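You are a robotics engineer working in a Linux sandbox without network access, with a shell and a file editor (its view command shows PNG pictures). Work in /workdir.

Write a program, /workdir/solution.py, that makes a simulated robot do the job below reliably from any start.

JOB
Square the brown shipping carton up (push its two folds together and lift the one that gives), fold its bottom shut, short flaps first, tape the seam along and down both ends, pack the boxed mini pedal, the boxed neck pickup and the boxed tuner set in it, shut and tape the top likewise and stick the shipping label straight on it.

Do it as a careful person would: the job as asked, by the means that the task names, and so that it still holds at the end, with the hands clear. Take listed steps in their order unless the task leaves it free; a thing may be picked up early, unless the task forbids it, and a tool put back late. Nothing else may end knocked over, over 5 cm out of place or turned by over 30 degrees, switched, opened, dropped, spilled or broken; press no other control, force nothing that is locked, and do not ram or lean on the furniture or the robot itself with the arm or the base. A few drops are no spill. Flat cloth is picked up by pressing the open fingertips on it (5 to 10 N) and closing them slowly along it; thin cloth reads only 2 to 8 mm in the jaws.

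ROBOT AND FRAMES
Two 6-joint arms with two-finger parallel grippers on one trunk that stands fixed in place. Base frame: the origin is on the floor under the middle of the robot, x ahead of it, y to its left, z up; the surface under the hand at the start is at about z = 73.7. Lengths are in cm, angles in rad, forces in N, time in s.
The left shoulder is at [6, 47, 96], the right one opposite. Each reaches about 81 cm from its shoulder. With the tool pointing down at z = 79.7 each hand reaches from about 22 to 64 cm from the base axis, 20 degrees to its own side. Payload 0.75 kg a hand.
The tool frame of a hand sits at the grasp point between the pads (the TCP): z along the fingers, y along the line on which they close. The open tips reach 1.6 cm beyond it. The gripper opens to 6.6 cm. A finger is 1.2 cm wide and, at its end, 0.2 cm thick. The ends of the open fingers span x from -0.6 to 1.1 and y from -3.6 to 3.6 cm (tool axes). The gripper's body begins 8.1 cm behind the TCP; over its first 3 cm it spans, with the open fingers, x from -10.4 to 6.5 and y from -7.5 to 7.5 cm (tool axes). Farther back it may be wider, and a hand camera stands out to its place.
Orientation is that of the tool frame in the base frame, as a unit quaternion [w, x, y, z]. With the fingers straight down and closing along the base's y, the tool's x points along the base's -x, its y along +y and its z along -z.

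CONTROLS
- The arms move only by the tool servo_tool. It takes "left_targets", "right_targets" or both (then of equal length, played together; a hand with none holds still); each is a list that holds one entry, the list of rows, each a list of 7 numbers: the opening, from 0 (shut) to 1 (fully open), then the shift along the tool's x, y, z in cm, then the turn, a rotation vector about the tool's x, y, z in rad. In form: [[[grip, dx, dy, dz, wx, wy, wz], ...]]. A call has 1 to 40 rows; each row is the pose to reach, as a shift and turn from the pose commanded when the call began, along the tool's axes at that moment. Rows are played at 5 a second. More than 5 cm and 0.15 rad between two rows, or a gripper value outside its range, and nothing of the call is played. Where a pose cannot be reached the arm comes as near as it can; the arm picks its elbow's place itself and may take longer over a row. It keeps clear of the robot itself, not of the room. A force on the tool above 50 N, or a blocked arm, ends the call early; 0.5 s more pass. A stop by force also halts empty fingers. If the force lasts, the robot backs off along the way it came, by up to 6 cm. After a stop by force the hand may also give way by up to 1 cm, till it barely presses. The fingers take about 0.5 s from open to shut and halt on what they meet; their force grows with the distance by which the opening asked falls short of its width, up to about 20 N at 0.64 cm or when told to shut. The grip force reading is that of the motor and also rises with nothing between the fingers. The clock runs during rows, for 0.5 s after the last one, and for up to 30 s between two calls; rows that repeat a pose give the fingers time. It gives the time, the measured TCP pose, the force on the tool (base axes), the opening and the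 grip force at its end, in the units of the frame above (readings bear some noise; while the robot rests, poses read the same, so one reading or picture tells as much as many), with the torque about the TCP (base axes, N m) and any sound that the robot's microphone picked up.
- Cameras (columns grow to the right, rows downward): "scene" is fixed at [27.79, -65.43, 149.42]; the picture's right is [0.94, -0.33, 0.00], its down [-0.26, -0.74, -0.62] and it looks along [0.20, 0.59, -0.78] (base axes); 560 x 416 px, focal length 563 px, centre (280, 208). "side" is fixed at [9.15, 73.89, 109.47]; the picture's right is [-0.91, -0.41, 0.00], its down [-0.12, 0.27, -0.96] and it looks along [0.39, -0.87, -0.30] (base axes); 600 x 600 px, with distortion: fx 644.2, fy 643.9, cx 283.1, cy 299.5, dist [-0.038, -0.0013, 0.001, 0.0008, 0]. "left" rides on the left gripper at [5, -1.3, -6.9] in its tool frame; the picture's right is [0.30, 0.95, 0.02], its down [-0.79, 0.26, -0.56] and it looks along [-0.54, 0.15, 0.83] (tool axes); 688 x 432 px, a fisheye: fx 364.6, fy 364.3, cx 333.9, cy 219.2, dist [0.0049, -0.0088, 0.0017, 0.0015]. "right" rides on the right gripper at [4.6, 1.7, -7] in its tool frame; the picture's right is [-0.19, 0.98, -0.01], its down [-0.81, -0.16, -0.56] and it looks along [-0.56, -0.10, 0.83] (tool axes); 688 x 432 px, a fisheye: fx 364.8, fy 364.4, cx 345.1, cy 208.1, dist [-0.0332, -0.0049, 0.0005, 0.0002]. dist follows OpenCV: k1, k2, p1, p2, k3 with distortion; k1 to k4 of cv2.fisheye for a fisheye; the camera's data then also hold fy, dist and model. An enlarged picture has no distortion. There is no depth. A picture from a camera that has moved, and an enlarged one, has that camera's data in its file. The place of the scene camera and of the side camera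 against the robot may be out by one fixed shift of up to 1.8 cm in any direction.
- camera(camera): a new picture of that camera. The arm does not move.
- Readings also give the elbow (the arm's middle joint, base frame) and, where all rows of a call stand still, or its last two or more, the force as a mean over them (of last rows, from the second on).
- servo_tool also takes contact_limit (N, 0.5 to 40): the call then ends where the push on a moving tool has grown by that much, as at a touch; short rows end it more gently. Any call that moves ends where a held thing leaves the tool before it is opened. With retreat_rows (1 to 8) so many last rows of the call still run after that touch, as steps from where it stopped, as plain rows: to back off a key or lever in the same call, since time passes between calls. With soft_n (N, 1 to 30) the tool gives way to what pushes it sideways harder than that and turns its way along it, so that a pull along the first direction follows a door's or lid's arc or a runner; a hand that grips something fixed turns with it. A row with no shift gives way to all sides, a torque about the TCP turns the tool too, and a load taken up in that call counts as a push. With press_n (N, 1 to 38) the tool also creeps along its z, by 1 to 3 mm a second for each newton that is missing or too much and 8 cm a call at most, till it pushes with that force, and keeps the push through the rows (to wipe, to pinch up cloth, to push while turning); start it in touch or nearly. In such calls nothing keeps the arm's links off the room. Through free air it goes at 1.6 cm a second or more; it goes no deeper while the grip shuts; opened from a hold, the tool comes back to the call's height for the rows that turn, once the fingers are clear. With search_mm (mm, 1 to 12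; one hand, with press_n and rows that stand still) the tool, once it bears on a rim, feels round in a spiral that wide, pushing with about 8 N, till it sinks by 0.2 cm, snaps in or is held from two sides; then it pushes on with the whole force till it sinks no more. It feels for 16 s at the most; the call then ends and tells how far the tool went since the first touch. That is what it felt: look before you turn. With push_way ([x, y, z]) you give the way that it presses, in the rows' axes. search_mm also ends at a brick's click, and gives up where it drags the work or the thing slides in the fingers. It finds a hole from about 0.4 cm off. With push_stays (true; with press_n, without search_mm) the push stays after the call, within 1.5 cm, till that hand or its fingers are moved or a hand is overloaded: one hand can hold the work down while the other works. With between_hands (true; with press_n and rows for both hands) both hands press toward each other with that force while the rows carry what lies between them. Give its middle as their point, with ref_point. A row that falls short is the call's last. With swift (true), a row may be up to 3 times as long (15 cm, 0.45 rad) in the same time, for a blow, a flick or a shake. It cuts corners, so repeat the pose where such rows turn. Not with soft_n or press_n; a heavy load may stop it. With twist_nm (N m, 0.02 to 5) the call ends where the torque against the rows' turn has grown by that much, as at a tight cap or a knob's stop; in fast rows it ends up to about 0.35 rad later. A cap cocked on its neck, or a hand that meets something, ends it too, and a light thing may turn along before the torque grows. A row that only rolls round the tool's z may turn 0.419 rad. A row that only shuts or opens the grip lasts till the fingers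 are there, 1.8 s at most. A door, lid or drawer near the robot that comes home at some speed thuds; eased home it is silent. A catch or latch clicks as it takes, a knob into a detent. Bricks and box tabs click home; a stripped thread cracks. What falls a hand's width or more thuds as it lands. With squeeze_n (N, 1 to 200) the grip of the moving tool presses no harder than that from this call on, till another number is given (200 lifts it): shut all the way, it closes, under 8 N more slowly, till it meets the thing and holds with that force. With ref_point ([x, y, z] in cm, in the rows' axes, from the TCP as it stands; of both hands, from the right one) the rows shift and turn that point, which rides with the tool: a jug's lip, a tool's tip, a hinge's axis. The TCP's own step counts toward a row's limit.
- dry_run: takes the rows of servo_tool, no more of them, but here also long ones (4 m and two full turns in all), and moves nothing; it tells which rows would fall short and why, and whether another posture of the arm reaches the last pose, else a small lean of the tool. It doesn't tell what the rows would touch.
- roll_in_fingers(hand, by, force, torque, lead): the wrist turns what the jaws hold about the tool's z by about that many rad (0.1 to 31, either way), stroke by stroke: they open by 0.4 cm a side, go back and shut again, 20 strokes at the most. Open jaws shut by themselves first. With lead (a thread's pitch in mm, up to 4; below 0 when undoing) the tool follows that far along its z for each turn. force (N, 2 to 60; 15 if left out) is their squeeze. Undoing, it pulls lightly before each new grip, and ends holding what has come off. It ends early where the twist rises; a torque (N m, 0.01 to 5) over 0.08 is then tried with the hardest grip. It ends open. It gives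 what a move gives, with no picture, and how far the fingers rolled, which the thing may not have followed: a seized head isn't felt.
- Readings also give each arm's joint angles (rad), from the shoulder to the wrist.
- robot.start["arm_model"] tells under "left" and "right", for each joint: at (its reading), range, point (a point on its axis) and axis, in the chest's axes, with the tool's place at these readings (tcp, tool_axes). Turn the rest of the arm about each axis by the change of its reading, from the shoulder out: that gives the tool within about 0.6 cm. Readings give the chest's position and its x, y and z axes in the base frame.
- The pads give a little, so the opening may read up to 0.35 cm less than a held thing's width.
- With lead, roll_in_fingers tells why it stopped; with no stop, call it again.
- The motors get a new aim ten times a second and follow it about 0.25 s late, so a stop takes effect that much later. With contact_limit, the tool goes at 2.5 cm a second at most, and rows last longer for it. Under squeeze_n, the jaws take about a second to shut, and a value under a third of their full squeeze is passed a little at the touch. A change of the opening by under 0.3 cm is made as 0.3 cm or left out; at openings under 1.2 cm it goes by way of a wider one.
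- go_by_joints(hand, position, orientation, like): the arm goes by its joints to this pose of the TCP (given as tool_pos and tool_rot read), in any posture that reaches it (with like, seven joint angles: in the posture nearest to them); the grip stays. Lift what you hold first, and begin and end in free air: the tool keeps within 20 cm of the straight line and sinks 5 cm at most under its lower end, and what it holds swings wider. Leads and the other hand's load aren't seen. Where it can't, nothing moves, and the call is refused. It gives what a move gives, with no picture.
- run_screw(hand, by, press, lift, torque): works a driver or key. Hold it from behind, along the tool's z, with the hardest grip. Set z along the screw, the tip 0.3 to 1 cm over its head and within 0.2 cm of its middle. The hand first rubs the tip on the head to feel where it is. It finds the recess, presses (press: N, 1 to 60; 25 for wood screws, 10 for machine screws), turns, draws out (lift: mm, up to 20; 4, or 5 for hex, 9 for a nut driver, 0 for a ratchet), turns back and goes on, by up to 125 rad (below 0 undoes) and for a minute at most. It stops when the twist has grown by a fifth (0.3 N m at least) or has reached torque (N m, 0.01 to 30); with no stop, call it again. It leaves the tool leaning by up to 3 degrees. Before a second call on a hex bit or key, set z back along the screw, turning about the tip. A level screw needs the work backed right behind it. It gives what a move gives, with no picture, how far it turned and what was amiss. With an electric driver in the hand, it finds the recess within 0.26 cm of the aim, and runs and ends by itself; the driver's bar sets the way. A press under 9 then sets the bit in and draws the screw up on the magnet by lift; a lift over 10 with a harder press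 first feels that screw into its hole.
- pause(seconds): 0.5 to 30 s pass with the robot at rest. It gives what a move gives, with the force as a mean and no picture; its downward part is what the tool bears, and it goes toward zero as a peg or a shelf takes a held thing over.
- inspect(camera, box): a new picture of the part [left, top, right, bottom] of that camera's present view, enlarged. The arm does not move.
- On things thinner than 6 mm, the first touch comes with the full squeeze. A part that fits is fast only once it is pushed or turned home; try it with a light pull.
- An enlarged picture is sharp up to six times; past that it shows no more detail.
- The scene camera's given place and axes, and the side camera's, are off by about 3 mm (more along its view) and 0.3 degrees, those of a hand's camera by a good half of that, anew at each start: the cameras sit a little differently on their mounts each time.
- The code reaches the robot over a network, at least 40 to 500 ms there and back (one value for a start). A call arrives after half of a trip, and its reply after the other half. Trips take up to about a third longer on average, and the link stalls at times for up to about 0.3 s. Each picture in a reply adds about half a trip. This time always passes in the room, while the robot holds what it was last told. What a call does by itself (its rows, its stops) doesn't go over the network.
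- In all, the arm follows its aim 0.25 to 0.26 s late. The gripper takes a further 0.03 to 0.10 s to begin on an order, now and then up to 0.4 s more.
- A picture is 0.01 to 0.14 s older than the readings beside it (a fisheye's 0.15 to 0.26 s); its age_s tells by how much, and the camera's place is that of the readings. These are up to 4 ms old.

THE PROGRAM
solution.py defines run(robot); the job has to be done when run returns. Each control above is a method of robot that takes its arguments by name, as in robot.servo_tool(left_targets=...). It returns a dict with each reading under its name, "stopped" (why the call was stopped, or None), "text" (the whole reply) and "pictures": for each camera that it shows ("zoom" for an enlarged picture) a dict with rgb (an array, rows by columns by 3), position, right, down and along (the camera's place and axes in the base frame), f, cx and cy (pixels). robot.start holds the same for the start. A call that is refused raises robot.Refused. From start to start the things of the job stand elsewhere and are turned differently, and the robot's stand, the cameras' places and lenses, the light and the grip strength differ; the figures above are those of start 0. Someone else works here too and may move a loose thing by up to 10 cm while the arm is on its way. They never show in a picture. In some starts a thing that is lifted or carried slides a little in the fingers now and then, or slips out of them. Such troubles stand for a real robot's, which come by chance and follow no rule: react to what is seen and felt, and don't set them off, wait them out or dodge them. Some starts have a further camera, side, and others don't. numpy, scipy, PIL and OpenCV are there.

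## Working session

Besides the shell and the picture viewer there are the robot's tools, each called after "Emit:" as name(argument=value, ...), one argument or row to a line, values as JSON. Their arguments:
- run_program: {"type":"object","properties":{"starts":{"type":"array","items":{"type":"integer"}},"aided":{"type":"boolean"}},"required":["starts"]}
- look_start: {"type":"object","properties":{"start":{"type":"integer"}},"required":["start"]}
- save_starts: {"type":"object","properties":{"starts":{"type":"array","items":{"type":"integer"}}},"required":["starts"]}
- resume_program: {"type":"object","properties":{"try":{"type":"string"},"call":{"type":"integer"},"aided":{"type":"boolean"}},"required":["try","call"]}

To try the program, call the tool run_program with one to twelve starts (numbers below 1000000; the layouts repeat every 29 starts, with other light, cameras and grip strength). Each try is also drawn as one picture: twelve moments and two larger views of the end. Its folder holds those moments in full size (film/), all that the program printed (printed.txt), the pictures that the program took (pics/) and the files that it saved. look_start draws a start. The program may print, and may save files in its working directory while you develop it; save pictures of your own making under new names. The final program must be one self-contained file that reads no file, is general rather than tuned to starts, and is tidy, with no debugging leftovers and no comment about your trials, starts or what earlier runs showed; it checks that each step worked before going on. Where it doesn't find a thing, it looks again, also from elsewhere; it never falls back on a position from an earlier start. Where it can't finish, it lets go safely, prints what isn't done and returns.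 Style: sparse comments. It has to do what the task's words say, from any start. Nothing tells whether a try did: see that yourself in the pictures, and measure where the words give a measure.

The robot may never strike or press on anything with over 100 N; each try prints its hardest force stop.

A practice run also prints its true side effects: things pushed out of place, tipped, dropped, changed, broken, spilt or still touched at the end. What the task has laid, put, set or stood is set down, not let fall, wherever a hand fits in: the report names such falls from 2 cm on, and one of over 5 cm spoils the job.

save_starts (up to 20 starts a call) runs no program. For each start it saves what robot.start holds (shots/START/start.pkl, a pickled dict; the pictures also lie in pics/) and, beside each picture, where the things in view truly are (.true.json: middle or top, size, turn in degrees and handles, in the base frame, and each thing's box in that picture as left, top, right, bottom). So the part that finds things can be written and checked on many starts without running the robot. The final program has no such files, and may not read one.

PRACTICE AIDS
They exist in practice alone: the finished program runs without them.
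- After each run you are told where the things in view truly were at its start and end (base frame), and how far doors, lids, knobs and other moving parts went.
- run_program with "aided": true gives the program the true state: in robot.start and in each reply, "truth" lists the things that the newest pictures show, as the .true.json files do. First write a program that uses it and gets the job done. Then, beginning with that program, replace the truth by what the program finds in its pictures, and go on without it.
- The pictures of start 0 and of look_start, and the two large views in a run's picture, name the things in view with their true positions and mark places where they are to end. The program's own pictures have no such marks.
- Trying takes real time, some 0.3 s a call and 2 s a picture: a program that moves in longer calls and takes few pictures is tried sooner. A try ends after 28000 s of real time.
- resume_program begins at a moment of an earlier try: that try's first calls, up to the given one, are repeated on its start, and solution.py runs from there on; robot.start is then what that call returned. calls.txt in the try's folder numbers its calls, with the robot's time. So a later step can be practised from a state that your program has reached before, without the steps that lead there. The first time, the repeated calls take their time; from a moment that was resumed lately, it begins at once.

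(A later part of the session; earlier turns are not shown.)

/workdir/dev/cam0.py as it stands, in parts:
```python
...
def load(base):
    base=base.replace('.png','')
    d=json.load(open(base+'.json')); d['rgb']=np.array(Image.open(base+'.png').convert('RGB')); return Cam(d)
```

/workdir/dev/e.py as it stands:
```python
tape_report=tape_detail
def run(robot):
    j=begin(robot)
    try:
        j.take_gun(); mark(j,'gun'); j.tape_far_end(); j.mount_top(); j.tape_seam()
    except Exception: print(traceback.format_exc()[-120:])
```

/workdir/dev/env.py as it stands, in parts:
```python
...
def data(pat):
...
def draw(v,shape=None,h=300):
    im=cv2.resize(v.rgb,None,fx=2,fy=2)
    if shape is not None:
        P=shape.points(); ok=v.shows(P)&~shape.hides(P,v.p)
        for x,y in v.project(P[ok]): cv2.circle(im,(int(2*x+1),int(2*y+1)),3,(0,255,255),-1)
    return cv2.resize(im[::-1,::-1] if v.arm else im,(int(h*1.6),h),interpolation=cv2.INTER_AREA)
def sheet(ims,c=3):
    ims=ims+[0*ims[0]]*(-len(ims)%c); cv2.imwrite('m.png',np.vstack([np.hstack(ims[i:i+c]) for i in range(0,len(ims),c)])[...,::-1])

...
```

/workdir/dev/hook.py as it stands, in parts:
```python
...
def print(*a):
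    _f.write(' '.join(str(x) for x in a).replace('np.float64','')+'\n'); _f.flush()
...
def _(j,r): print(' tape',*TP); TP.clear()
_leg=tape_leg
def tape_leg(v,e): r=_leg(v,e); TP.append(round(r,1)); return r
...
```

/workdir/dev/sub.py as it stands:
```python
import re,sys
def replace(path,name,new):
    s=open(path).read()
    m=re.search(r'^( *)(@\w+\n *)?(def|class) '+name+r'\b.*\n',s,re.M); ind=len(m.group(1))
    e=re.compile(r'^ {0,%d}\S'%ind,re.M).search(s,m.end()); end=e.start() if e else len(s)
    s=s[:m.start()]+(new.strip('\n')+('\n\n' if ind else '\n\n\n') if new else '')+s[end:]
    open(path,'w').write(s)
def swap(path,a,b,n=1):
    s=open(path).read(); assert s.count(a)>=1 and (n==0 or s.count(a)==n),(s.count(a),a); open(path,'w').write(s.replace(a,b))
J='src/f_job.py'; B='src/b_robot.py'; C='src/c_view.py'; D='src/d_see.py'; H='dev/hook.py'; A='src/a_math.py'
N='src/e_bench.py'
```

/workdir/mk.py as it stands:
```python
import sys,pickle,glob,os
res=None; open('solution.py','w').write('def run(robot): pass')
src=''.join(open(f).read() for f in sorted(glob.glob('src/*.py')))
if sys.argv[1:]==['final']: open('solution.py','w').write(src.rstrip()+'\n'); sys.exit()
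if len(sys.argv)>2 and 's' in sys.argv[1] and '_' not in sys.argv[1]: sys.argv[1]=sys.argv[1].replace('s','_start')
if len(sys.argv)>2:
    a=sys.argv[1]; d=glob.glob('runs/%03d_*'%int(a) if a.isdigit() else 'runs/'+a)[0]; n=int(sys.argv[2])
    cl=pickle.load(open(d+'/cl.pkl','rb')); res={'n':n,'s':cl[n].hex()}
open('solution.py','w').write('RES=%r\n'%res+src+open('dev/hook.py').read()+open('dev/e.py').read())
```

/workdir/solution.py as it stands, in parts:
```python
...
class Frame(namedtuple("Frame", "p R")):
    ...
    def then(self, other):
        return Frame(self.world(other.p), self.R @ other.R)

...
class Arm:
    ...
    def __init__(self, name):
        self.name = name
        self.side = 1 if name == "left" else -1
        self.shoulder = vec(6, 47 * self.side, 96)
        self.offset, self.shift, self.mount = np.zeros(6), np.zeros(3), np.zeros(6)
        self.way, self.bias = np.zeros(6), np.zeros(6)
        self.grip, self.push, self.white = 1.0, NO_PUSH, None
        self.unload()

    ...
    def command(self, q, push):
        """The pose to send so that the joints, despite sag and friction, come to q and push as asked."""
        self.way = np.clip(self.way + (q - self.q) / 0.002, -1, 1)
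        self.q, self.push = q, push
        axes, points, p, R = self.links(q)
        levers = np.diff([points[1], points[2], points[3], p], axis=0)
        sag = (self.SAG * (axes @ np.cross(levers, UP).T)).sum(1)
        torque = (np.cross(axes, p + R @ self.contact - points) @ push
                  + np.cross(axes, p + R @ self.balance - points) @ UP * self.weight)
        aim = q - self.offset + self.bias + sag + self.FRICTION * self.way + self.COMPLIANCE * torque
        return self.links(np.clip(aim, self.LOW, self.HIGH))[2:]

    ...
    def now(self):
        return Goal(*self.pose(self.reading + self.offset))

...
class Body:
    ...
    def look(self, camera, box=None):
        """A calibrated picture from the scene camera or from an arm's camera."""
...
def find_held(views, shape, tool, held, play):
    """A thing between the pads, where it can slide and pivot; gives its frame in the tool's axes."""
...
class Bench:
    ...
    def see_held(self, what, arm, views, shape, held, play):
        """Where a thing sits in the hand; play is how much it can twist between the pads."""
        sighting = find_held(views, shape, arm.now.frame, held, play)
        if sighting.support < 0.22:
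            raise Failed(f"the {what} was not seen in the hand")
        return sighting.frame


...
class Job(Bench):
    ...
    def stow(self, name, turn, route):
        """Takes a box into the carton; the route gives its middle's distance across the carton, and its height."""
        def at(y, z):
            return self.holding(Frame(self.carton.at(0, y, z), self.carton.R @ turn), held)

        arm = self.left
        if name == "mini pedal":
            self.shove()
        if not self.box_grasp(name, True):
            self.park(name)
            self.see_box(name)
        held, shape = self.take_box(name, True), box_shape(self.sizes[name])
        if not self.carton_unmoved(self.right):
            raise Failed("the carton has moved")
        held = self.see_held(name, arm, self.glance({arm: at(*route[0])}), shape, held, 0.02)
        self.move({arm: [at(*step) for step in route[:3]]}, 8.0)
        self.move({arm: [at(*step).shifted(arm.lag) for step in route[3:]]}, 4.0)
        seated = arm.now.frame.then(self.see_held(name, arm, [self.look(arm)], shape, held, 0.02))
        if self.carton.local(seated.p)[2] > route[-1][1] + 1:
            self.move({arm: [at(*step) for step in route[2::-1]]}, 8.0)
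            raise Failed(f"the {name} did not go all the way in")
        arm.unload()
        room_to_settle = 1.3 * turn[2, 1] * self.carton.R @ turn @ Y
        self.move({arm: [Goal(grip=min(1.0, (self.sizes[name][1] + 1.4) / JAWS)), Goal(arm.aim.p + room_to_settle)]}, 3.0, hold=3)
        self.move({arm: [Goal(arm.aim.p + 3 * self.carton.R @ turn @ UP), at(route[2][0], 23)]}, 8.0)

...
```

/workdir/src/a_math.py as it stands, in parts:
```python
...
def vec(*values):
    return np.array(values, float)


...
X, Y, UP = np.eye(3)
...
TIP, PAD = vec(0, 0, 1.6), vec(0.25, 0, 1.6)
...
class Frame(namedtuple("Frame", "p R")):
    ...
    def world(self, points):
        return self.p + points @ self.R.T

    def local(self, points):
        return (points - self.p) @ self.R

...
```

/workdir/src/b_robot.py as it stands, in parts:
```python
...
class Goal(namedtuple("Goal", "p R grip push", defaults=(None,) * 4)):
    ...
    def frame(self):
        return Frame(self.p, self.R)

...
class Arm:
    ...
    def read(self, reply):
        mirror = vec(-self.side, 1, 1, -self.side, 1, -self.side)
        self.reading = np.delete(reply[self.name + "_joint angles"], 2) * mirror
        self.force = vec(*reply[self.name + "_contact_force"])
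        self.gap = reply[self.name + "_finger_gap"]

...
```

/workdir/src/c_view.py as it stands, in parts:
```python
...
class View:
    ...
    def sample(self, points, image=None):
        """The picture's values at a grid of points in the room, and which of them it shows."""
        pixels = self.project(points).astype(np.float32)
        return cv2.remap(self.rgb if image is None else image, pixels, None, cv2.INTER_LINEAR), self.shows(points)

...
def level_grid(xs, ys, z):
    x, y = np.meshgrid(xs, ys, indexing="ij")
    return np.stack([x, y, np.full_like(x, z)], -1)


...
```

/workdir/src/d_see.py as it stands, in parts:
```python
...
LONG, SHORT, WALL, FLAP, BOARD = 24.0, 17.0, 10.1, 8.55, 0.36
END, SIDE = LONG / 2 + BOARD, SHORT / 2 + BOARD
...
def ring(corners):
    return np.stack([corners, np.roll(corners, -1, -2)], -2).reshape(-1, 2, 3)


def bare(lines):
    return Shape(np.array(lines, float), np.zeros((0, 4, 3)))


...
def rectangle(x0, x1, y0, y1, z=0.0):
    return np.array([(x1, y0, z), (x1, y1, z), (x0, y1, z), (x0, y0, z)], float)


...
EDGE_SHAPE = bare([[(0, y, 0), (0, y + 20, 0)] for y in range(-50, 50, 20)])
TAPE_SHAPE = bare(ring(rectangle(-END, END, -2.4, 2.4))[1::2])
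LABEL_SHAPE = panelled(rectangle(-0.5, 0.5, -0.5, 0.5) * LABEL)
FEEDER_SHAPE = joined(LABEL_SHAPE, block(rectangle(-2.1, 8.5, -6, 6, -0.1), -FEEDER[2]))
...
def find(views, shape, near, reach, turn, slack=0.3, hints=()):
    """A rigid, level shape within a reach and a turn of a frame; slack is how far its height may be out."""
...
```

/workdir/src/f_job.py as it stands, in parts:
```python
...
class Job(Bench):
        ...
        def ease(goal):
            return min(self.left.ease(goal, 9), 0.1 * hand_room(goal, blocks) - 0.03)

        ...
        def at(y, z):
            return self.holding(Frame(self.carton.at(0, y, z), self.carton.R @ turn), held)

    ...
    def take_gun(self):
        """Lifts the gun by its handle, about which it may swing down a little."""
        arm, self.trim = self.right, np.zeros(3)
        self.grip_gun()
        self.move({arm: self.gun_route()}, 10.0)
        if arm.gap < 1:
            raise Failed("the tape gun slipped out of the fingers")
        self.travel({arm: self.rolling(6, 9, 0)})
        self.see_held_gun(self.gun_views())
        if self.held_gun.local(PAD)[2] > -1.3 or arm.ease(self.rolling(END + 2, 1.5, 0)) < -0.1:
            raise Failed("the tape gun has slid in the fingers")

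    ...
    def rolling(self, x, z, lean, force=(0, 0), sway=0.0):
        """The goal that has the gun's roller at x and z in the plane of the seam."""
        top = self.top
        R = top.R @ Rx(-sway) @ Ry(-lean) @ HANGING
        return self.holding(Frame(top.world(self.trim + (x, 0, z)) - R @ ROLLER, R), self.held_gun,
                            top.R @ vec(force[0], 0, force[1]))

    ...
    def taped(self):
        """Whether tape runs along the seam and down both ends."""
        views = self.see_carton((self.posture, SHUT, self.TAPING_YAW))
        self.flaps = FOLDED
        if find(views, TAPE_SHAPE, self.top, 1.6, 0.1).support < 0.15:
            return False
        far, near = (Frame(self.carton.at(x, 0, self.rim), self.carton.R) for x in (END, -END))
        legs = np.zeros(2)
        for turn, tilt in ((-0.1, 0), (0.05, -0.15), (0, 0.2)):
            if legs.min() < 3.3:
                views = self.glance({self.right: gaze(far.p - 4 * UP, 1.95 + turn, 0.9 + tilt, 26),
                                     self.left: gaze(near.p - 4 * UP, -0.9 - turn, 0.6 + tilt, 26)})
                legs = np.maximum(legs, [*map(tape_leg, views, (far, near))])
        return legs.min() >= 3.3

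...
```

```bash
cd /workdir && cat > dev/cover.py <<'EOF'
exec(open('dev/env.py').read())
from multiprocessing import Pool
def one(f):
    (k,d),=data(f[5:-4]); p=d['prior']; rim=p['posture'].rim
    top=Frame(vec(*p['carton'].p[:2],d['table']+rim+BOARD),p['carton'].R)
    grid=level_grid(np.arange(-11.5,11.55,.1),np.arange(-7.5,7.55,.1),0.0)
    S=[v.sample(top.world(grid)) for v in d['views']]
    return k,[s[0] for s in S],[s[1] for s in S],grid
R=Pool(8).map(one,sorted(glob.glob('runs/1[0-4]*/d_*shut.pkl')))
pickle.dump(R,open('dev/cover.pkl','wb'))
print(len(R),R[0][3].shape,R[0][3][0,0],R[0][3][0,1])
EOF
python3 dev/cover.py; cat > dev/cover2.py <<'EOF'
import pickle,numpy as np,cv2
R=pickle.load(open('dev/cover.pkl','rb'))
def cover(im,y):
    w=cv2.blur(np.log(im+8.0)@(1,0,-1),(1,5))
    def band(a):
        l,m,r=(w[:,abs(a-c)<h].mean(1) for c,h in((4,.7),(0,1.3),(-4,.7))); return m-np.maximum(l,r)
    return np.max([band(y-s) for s in np.linspace(-1.4,1.4,5)],0)
ims=[]
for k,I,M,g in R:
    C=np.array([cover(i,g[0,:,1]) for i in I]); c=np.sort(C,0)[-2]
    print(k,np.round([c.min(),np.percentile(c,10),np.median(c)],2),end=' | ')
    if c.min()<.1:
        im=np.hstack(I[:4]).copy(); cv2.putText(im,k,(5,20),0,.6,(0,0,255),2); ims.append(cv2.resize(im,None,fx=.6,fy=.6))
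ims=ims[:24]; ims+=[0*ims[0]]*(-len(ims)%4); cv2.imwrite('m.png',np.vstack([np.hstack(ims[i:i+4]) for i in range(0,len(ims),4)])[...,::-1])
EOF
python3 dev/cover2.py
```

```text
105 (231, 151, 3) [-11.5  -7.5   0. ] [-11.5  -7.4   0. ]
101s0 273_shut [0.49 0.55 0.63] | 101s0 381_shut [0.51 0.56 0.63] | 101s1 330_shut [0.56 0.71 0.79] | 101s17 293_shut [0.57 0.58 0.61] | 101s17 543_shut [0.57 0.59 0.61] | 101s17 577_shut [0.56 0.57 0.59] | 101s4 288_shut [0.54 0.66 0.67] | 101s4 606_shut [0.62 0.64 0.67] | 101s4 641_shut [-0.15 -0.1   0.19] | 101s6 260_shut [0.6  0.66 0.73] | 101s6 511_shut [0.59 0.64 0.74] | 107s1 221_shut [0.58 0.72 0.79] | 107s1 520_shut [-0.01 -0.01  0.76] | 107s1 555_shut [-0.02 -0.    0.58] | 107s19 236_shut [0.59 0.66 0.78] | 107s19 521_shut [0.75 0.75 0.76] | 107s19 604_shut [0.66 0.75 0.77] | 107s19 688_shut [0.63 0.72 0.76] | 107s2 205_shut [0.66 0.85 0.94] | 107s2 466_shut [0.73 0.81 0.89] | 107s2 500_shut [0.66 0.7  0.8 ] | 107s4 275_shut [0.6  0.66 0.67] | 107s4 535_shut [0.64 0.65 0.67] | 107s4 571_shut [0.53 0.55 0.57] | 107s5 263_shut [0.69 0.73 0.8 ] | 107s5 553_shut [0.63 0.72 0.77] | 107s5 588_shut [0.61 0.63 0.67] | 107s6 235_shut [0.61 0.66 0.74] | 107s6 497_shut [0.62 0.64 0.73] | 107s6 533_shut [0.6  0.61 0.65] | 112s19 543_shut [0.72 0.76 0.77] | 113s19 542_shut [0.75 0.76 0.78] | 113s19 576_shut [0.64 0.67 0.74] | 114s19 604_shut [-0.02 -0.    0.01] | 114s19 712_shut [-0.01 -0.    0.01] | 115s19 549_shut [0.75 0.76 0.77] | 120s6 552_shut [0.57 0.59 0.63] | 121s6 552_shut [0.58 0.6  0.64] | 122s0 260_shut [0.52 0.56 0.64] | 122s0 529_shut [0.59 0.62 0.64] | 122s0 564_shut [0.52 0.53 0.57] | 122s10 280_shut [0.45 0.69 0.75] | 122s10 542_shut [0.64 0.68 0.71] | 122s10 578_shut [0.52 0.55 0.6 ] | 122s11 254_shut [0.66 0.67 0.69] | 122s12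 224_shut [0.69 0.7  0.71] | 122s12 486_shut [0.69 0.7  0.71] | 122s12 520_shut [0.52 0.54 0.62] | 122s13 256_shut [0.47 1.01 1.05] | 122s13 536_shut [0.47 0.95 0.98] | 122s13 571_shut [0.5  0.8  0.85] | 122s14 243_shut [0.55 0.65 0.76] | 122s14 525_shut [0.59 0.66 0.74] | 122s14 560_shut [0.59 0.63 0.65] | 122s15 240_shut [0.64 0.75 0.77] | 122s15 500_shut [0.68 0.69 0.73] | 122s15 535_shut [0.5  0.54 0.6 ] | 122s16 261_shut [0.67 0.69 0.7 ] | 122s16 538_shut [0.64 0.64 0.66] | 122s16 573_shut [0.51 0.53 0.56] | 122s3 220_shut [-0.01 -0.    0.63] | 122s3 485_shut [0.58 0.59 0.61] | 122s3 519_shut [0.5  0.51 0.53] | 122s7 253_shut [0.68 0.73 0.79] | 122s7 514_shut [0.7  0.74 0.78] | 122s7 549_shut [0.63 0.65 0.73] | 122s8 204_shut [0.63 0.78 0.85] | 122s8 466_shut [0.75 0.81 0.83] | 122s8 500_shut [0.61 0.63 0.69] | 129s11 754_shut [0.42 0.63 0.66] | 133s106 326_shut [0.73 0.84 0.86] | 133s48 327_shut [0.63 0.76 0.8 ] | 133s77 266_shut [0.66 0.69 0.79] | 140s30 224_shut [0.64 0.71 0.73] | 140s30 512_shut [0.66 0.67 0.69] | 140s30 546_shut [0.5  0.52 0.59] | 140s31 242_shut [-0.03 -0.03  0.55] | 140s31 333_shut [-0.03 -0.03  0.58] | 140s31 444_shut [-0.03 -0.03  0.58] | 140s33 311_shut [0.67 0.7  0.74] | 140s33 621_shut [0.66 0.68 0.7 ] | 140s33 657_shut [0.56 0.57 0.61] | 140s34 235_shut [-0.01  0.    0.76] | 140s34 325_shut [0.67 0.69 0.77] | 140s34 596_shut [0.62 0.63 0.72] | 140s34 630_shut [0.58 0.6  0.63] | 140s35 260_shut [0.58 0.71 0.92] | 140s35 533_shut [0.65 0.68 0.84] | 140s35 569_shut [0.6  0.65 0.71] | 140s38 223_shut [0.68 0.88 0.92] | 140s38 501_shut [0.79 0.85 0.9 ] | 140s38 536_shut [0.69 0.74 0.85] | 140s40 221_shut [-0.02 -0.01 -0.  ] | 140s40 317_shut [0.79 0.81 0.83] | 140s40 588_shut [0.76 0.77 0.79] | 140s40 623_shut [0.64 0.66 0.73] | 140s46 304_shut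 [0.75 0.82 0.85] | 140s46 584_shut [0.82 0.86 0.87] | 140s46 619_shut [0.73 0.74 0.79] | 140s48 242_shut [0.66 0.77 0.79] | 140s48 566_shut [0.74 0.75 0.8 ] | 140s48 600_shut [0.57 0.64 0.76] | 140s75 279_shut [0.42 0.56 0.64] | 140s75 557_shut [0.44 0.49 0.62] | 140s75 592_shut [0.46 0.49 0.57] | 
```

View /workdir/m.png

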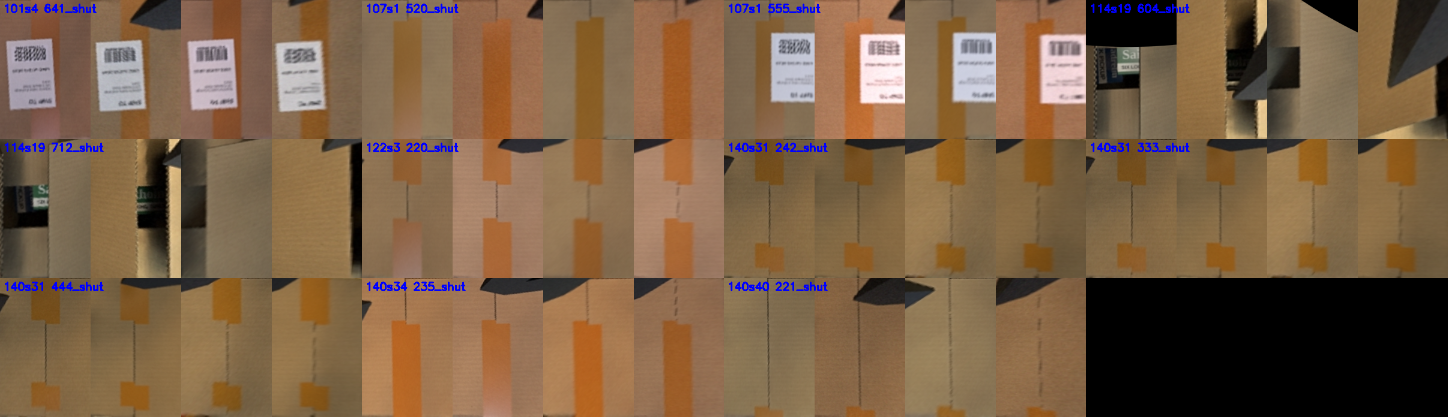

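```bash
cd /workdir && cp -r src old/src_145 && python3 - <<'EOF'
exec(open('dev/sub.py').read())
replace(D,'tape_leg','''
def tape_along(view, frame, line):
    """Where tape, which is more orange than the card, lies along a line: one row for each of some sideways shifts."""
    def contrast(shift):
        left, middle, right = (warmth[:, abs(across - shift - y) < half].mean(1) for y, half in ((4, 0.7), (0, 1.3), (-4, 0.7)))
        return middle - np.maximum(left, right)

    across = np.arange(-7.5, 7.55, 0.1)
    warmth = np.log(view.sample(frame.world(line[:, None] + across[:, None] * Y))[0] + 8.0) @ (1, 0, -1)
    return np.array([contrast(shift) > 0.1 for shift in np.linspace(-2.8, 2.8, 9)])


def tape_covers(views, top):
    """Whether each part of the seam shows tape in two pictures at least."""
    return sum(tape_along(view, top, np.linspace(-11 * X, 11 * X, 45)).any(0) for view in views).min() >= 2


def tape_leg(view, edge):
    """How far the tape reaches down an end wall from the middle of its edge."""
    return 1 + 0.1 * tape_along(view, edge, np.linspace(-UP, -6.9 * UP, 60)).cumprod(1).sum(1).max()
''')
swap(J,"if find(views, TAPE_SHAPE, self.top, 1.6, 0.1).support < 0.15:","if not tape_covers(views, self.top):")
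swap(D,"TAPE_SHAPE = bare(ring(rectangle(-END, END, -2.4, 2.4))[1::2])\n","")
swap(J,'''        if self.held_gun.local(PAD)[2] > -1.3 or arm.ease(self.rolling(END + 2, 1.5, 0)) < -0.1:
''','''        shallow, twisted = self.held_gun.local(PAD)[2] > -1.3, self.held_gun.R[1, 1] < np.cos(0.2)
        if shallow or twisted or arm.ease(self.rolling(END + 2, 1.5, 0)) < -0.1:
''')
EOF
cat > dev/cover.py <<'EOF'
exec(open('dev/env.py').read())
from multiprocessing import Pool
def one(f):
    (k,d),=data(f[5:-4]); p=d['prior']; rim=p['posture'].rim; c=p['carton']
    top=Frame(vec(*c.p[:2],d['table']+rim+BOARD),c.R)
    if 'ends' in k: return k[:-5],[round(float(tape_leg(v,Frame(c.at(x,0,rim),c.R))),1) for v,x in zip(d['views'],(END,-END))]
    if 'heldgun' in k: return round(float(p['held_gun'].R[1,1]),3)
    return k[:-5],int(sum(tape_along(v, top, np.linspace(-11 * X, 11 * X, 45)).any(0) for v in d['views']).min())
R=Pool(8).map(one,sorted(glob.glob('runs/1[0-4]*/d_*shut.pkl'))); print([r for r in R if r[1]<4])
R=Pool(8).map(one,sorted(glob.glob('runs/140*/d_*ends.pkl'))); print(R)
R=Pool(8).map(one,sorted(glob.glob('runs/1[2-4]*/d_*heldgun.pkl'))); print(sorted(R)[:30],len(R))
EOF
python3 dev/cover.py
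```

```text
[('101s0 273', 3), ('101s0 381', 3), ('101s1 330', 3), ('101s17 293', 3), ('101s17 543', 3), ('101s17 577', 3), ('101s4 288', 3), ('101s4 606', 3), ('101s4 641', 0), ('101s6 260', 3), ('101s6 511', 3), ('107s1 221', 3), ('107s1 520', 0), ('107s1 555', 0), ('107s19 236', 3), ('107s2 205', 3), ('107s2 466', 3), ('107s2 500', 3), ('107s4 275', 3), ('107s4 535', 3), ('107s4 571', 3), ('107s6 235', 3), ('107s6 497', 3), ('107s6 533', 3), ('114s19 604', 0), ('114s19 712', 0), ('120s6 552', 3), ('121s6 552', 3), ('122s0 260', 3), ('122s10 280', 3), ('122s11 254', 3), ('122s12 224', 3), ('122s12 486', 3), ('122s12 520', 3), ('122s13 256', 3), ('122s14 243', 3), ('122s14 525', 3), ('122s14 560', 3), ('122s15 240', 3), ('122s16 261', 3), ('122s16 538', 3), ('122s16 573', 3), ('122s3 220', 0), ('122s3 485', 3), ('122s3 519', 3), ('122s8 204', 3), ('129s11 754', 3), ('133s48 327', 3), ('140s31 242', 0), ('140s31 333', 0), ('140s31 444', 0), ('140s34 235', 0), ('140s34 325', 3), ('140s34 596', 3), ('140s35 260', 3), ('140s40 221', 0), ('140s46 304', 3), ('140s48 242', 3), ('140s75 279', 3)]
[('140s30 227', [6.0, 6.2]), ('140s30 515', [7.0, 7.0]), ('140s31 251', [1.0, 5.9]), ('140s31 342', [1.0, 5.9]), ('140s31 453', [1.0, 5.9]), ('140s33 314', [5.7, 6.2]), ('140s33 624', [7.0, 7.0]), ('140s34 244', [5.8, 1.0]), ('140s34 328', [5.8, 6.1]), ('140s34 599', [7.0, 7.0]), ('140s35 263', [5.8, 6.1]), ('140s35 536', [7.0, 7.0]), ('140s38 226', [6.0, 6.3]), ('140s38 504', [7.0, 7.0]), ('140s40 230', [5.9, 1.0]), ('140s40 320', [6.0, 6.0]), ('140s40 591', [7.0, 7.0]), ('140s46 307', [5.8, 6.0]), ('140s46 587', [7.0, 7.0]), ('140s48 245', [5.9, 6.4]), ('140s48 569', [7.0, 7.0]), ('140s75 282', [5.9, 6.0]), ('140s75 560', [7.0, 7.0])]
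[0.99, 0.99, 0.992, 0.994, 0.994, 0.995, 0.995, 0.995, 0.995, 0.995, 0.995, 0.995, 0.996, 0.996, 0.996, 0.996, 0.996, 0.996, 0.996, 0.996, 0.996, 0.997, 0.997, 0.997, 0.997, 0.997, 0.997, 0.997, 0.997, 0.997] 160
```

```bash
cd /workdir && grep -n -B4 -A2 "Setback" runs/140_start33/out.txt | cut -c1-150; cat > dev/t.py <<'EOF'
exec(open('dev/env.py').read())
ims=[]
for k,d in data('140_start33/*fail'):
    print(k); ims+=[draw(v) for v in d['views'][-3:]]
sheet(ims)
EOF
python3 dev/t.py
```

```text
3-  table -0.3 [-0.   0.   0.1] -0.1 [ 0.1  0.2 -0.2] -0.0 [ 0.1  0.2 -0.4] -0.3 [ 0.   0.2 -0.3] -0.4
4-== mark finding the things 27 t 25.2
5- see 29 neck pickup [0.42, 0.18] [48.  8. 75.] -1.8 [ 0.1  0.2 -0.3] -0.6
6- confirm [0.55] [ 0.  -0.1 -0.2] 0.4
7:Setback: a finger landed on the neck pickup
8-   at 32 [] l lag=[ 0.4  0.5 -0.5] F=[-9.  6.  8.] r lag=[ 0.   0.  -0.2] F=[-8. -6. -2.] [6.54, 6.61]
9- see 36 neck pickup [0.44, 0.28] [48.  8. 74.] 1.4 [ 0.2  0.2 -0.5] -0.6
10- confirm [0.48] [-0.1 -0.1  0.1] 0.4
11:Setback: the neck pickup was not seen in the hand
12-   at 43 [0.18] l lag=[-0.  -0.   0.3] F=[  0.  -0. -10.] r lag=[ 0.  -0.1 -0.1] F=[-11.  -9.  -6.] [5.47, 6.61]
13- see 51 neck pickup [0.45, 0.29] [49.  8. 74.] 1.4 [ 0.3  0.1 -0.6] 0.2
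--
69- confirm [0.51] [-0.3 -0.  -0.1] 0.4
70- held [0.61] [-0.  0. -0.] [-0.  0. -0.]
71- see unmoved True 0.36 0.36
72- held [0.48] [ 0.   0.  -0.1] [-0.  0. -0.]
73:Setback: the mini pedal was not seen in the hand
74-   at 413 [0.2] l lag=[ 0.   0.  -0.4] F=[-7. 13.  5.] r lag=[-0.1  0.  -0. ] F=[7. 2. 5.] [5.43, 6.61]
75- see up 426 [0.18] [36.8 -2.2] -1.59 [ 0.  1.  2. -0.] -2.1 ([0, 1, 0, -1], '[0.  0.2 0. ] -0.3')
140s33 032_fail
140s33 043_fail
140s33 413_fail
```

View /workdir/m.png

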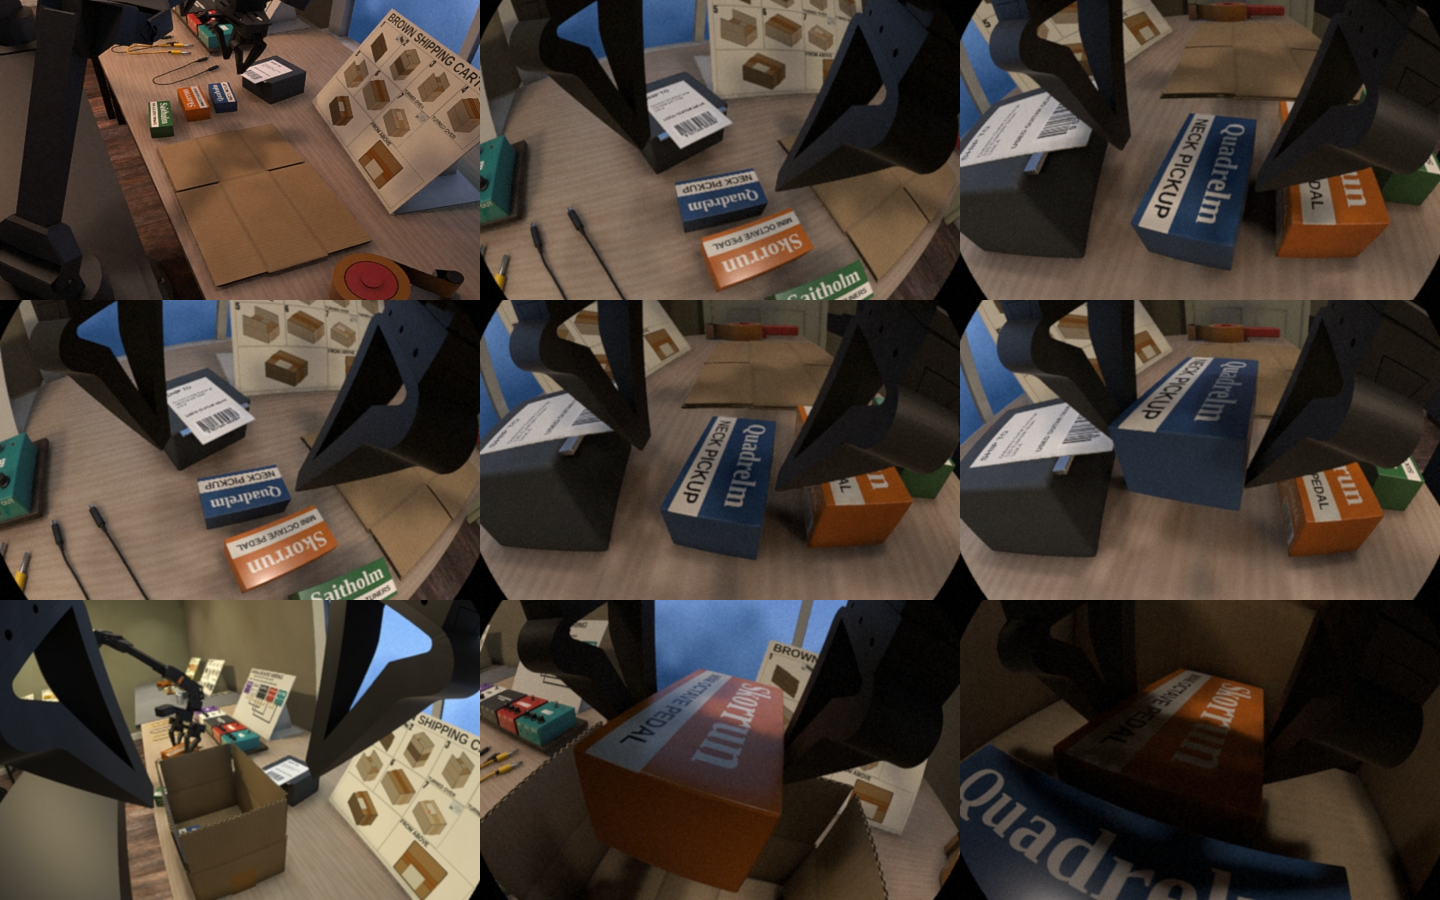

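```bash
cd /workdir && python3 - <<'EOF'
exec(open('dev/sub.py').read())
swap(J,"seated = arm.now.frame.then(self.see_held(name, arm, [self.look(arm)], shape, held, 0.02))","seated = arm.now.frame.then(find_held([self.look(arm)], shape, arm.now.frame, held, 0.02).frame)")
swap(B,"self.way, self.bias = np.zeros(6), np.zeros(6)","self.way = np.zeros(6)")
swap(B," + self.bias + sag"," + sag")
EOF
echo "run=go" > dev/e.py; python3 mk.py && python3 -m pyflakes solution.py 2>&1 | head -5; grep -c bias src/*.py dev/hook.py
```

```text
python3.13: No module named pyflakes
src/a_math.py:0
src/b_robot.py:0
src/c_view.py:0
src/d_see.py:0
src/e_bench.py:0
src/f_job.py:0
dev/hook.py:0
```

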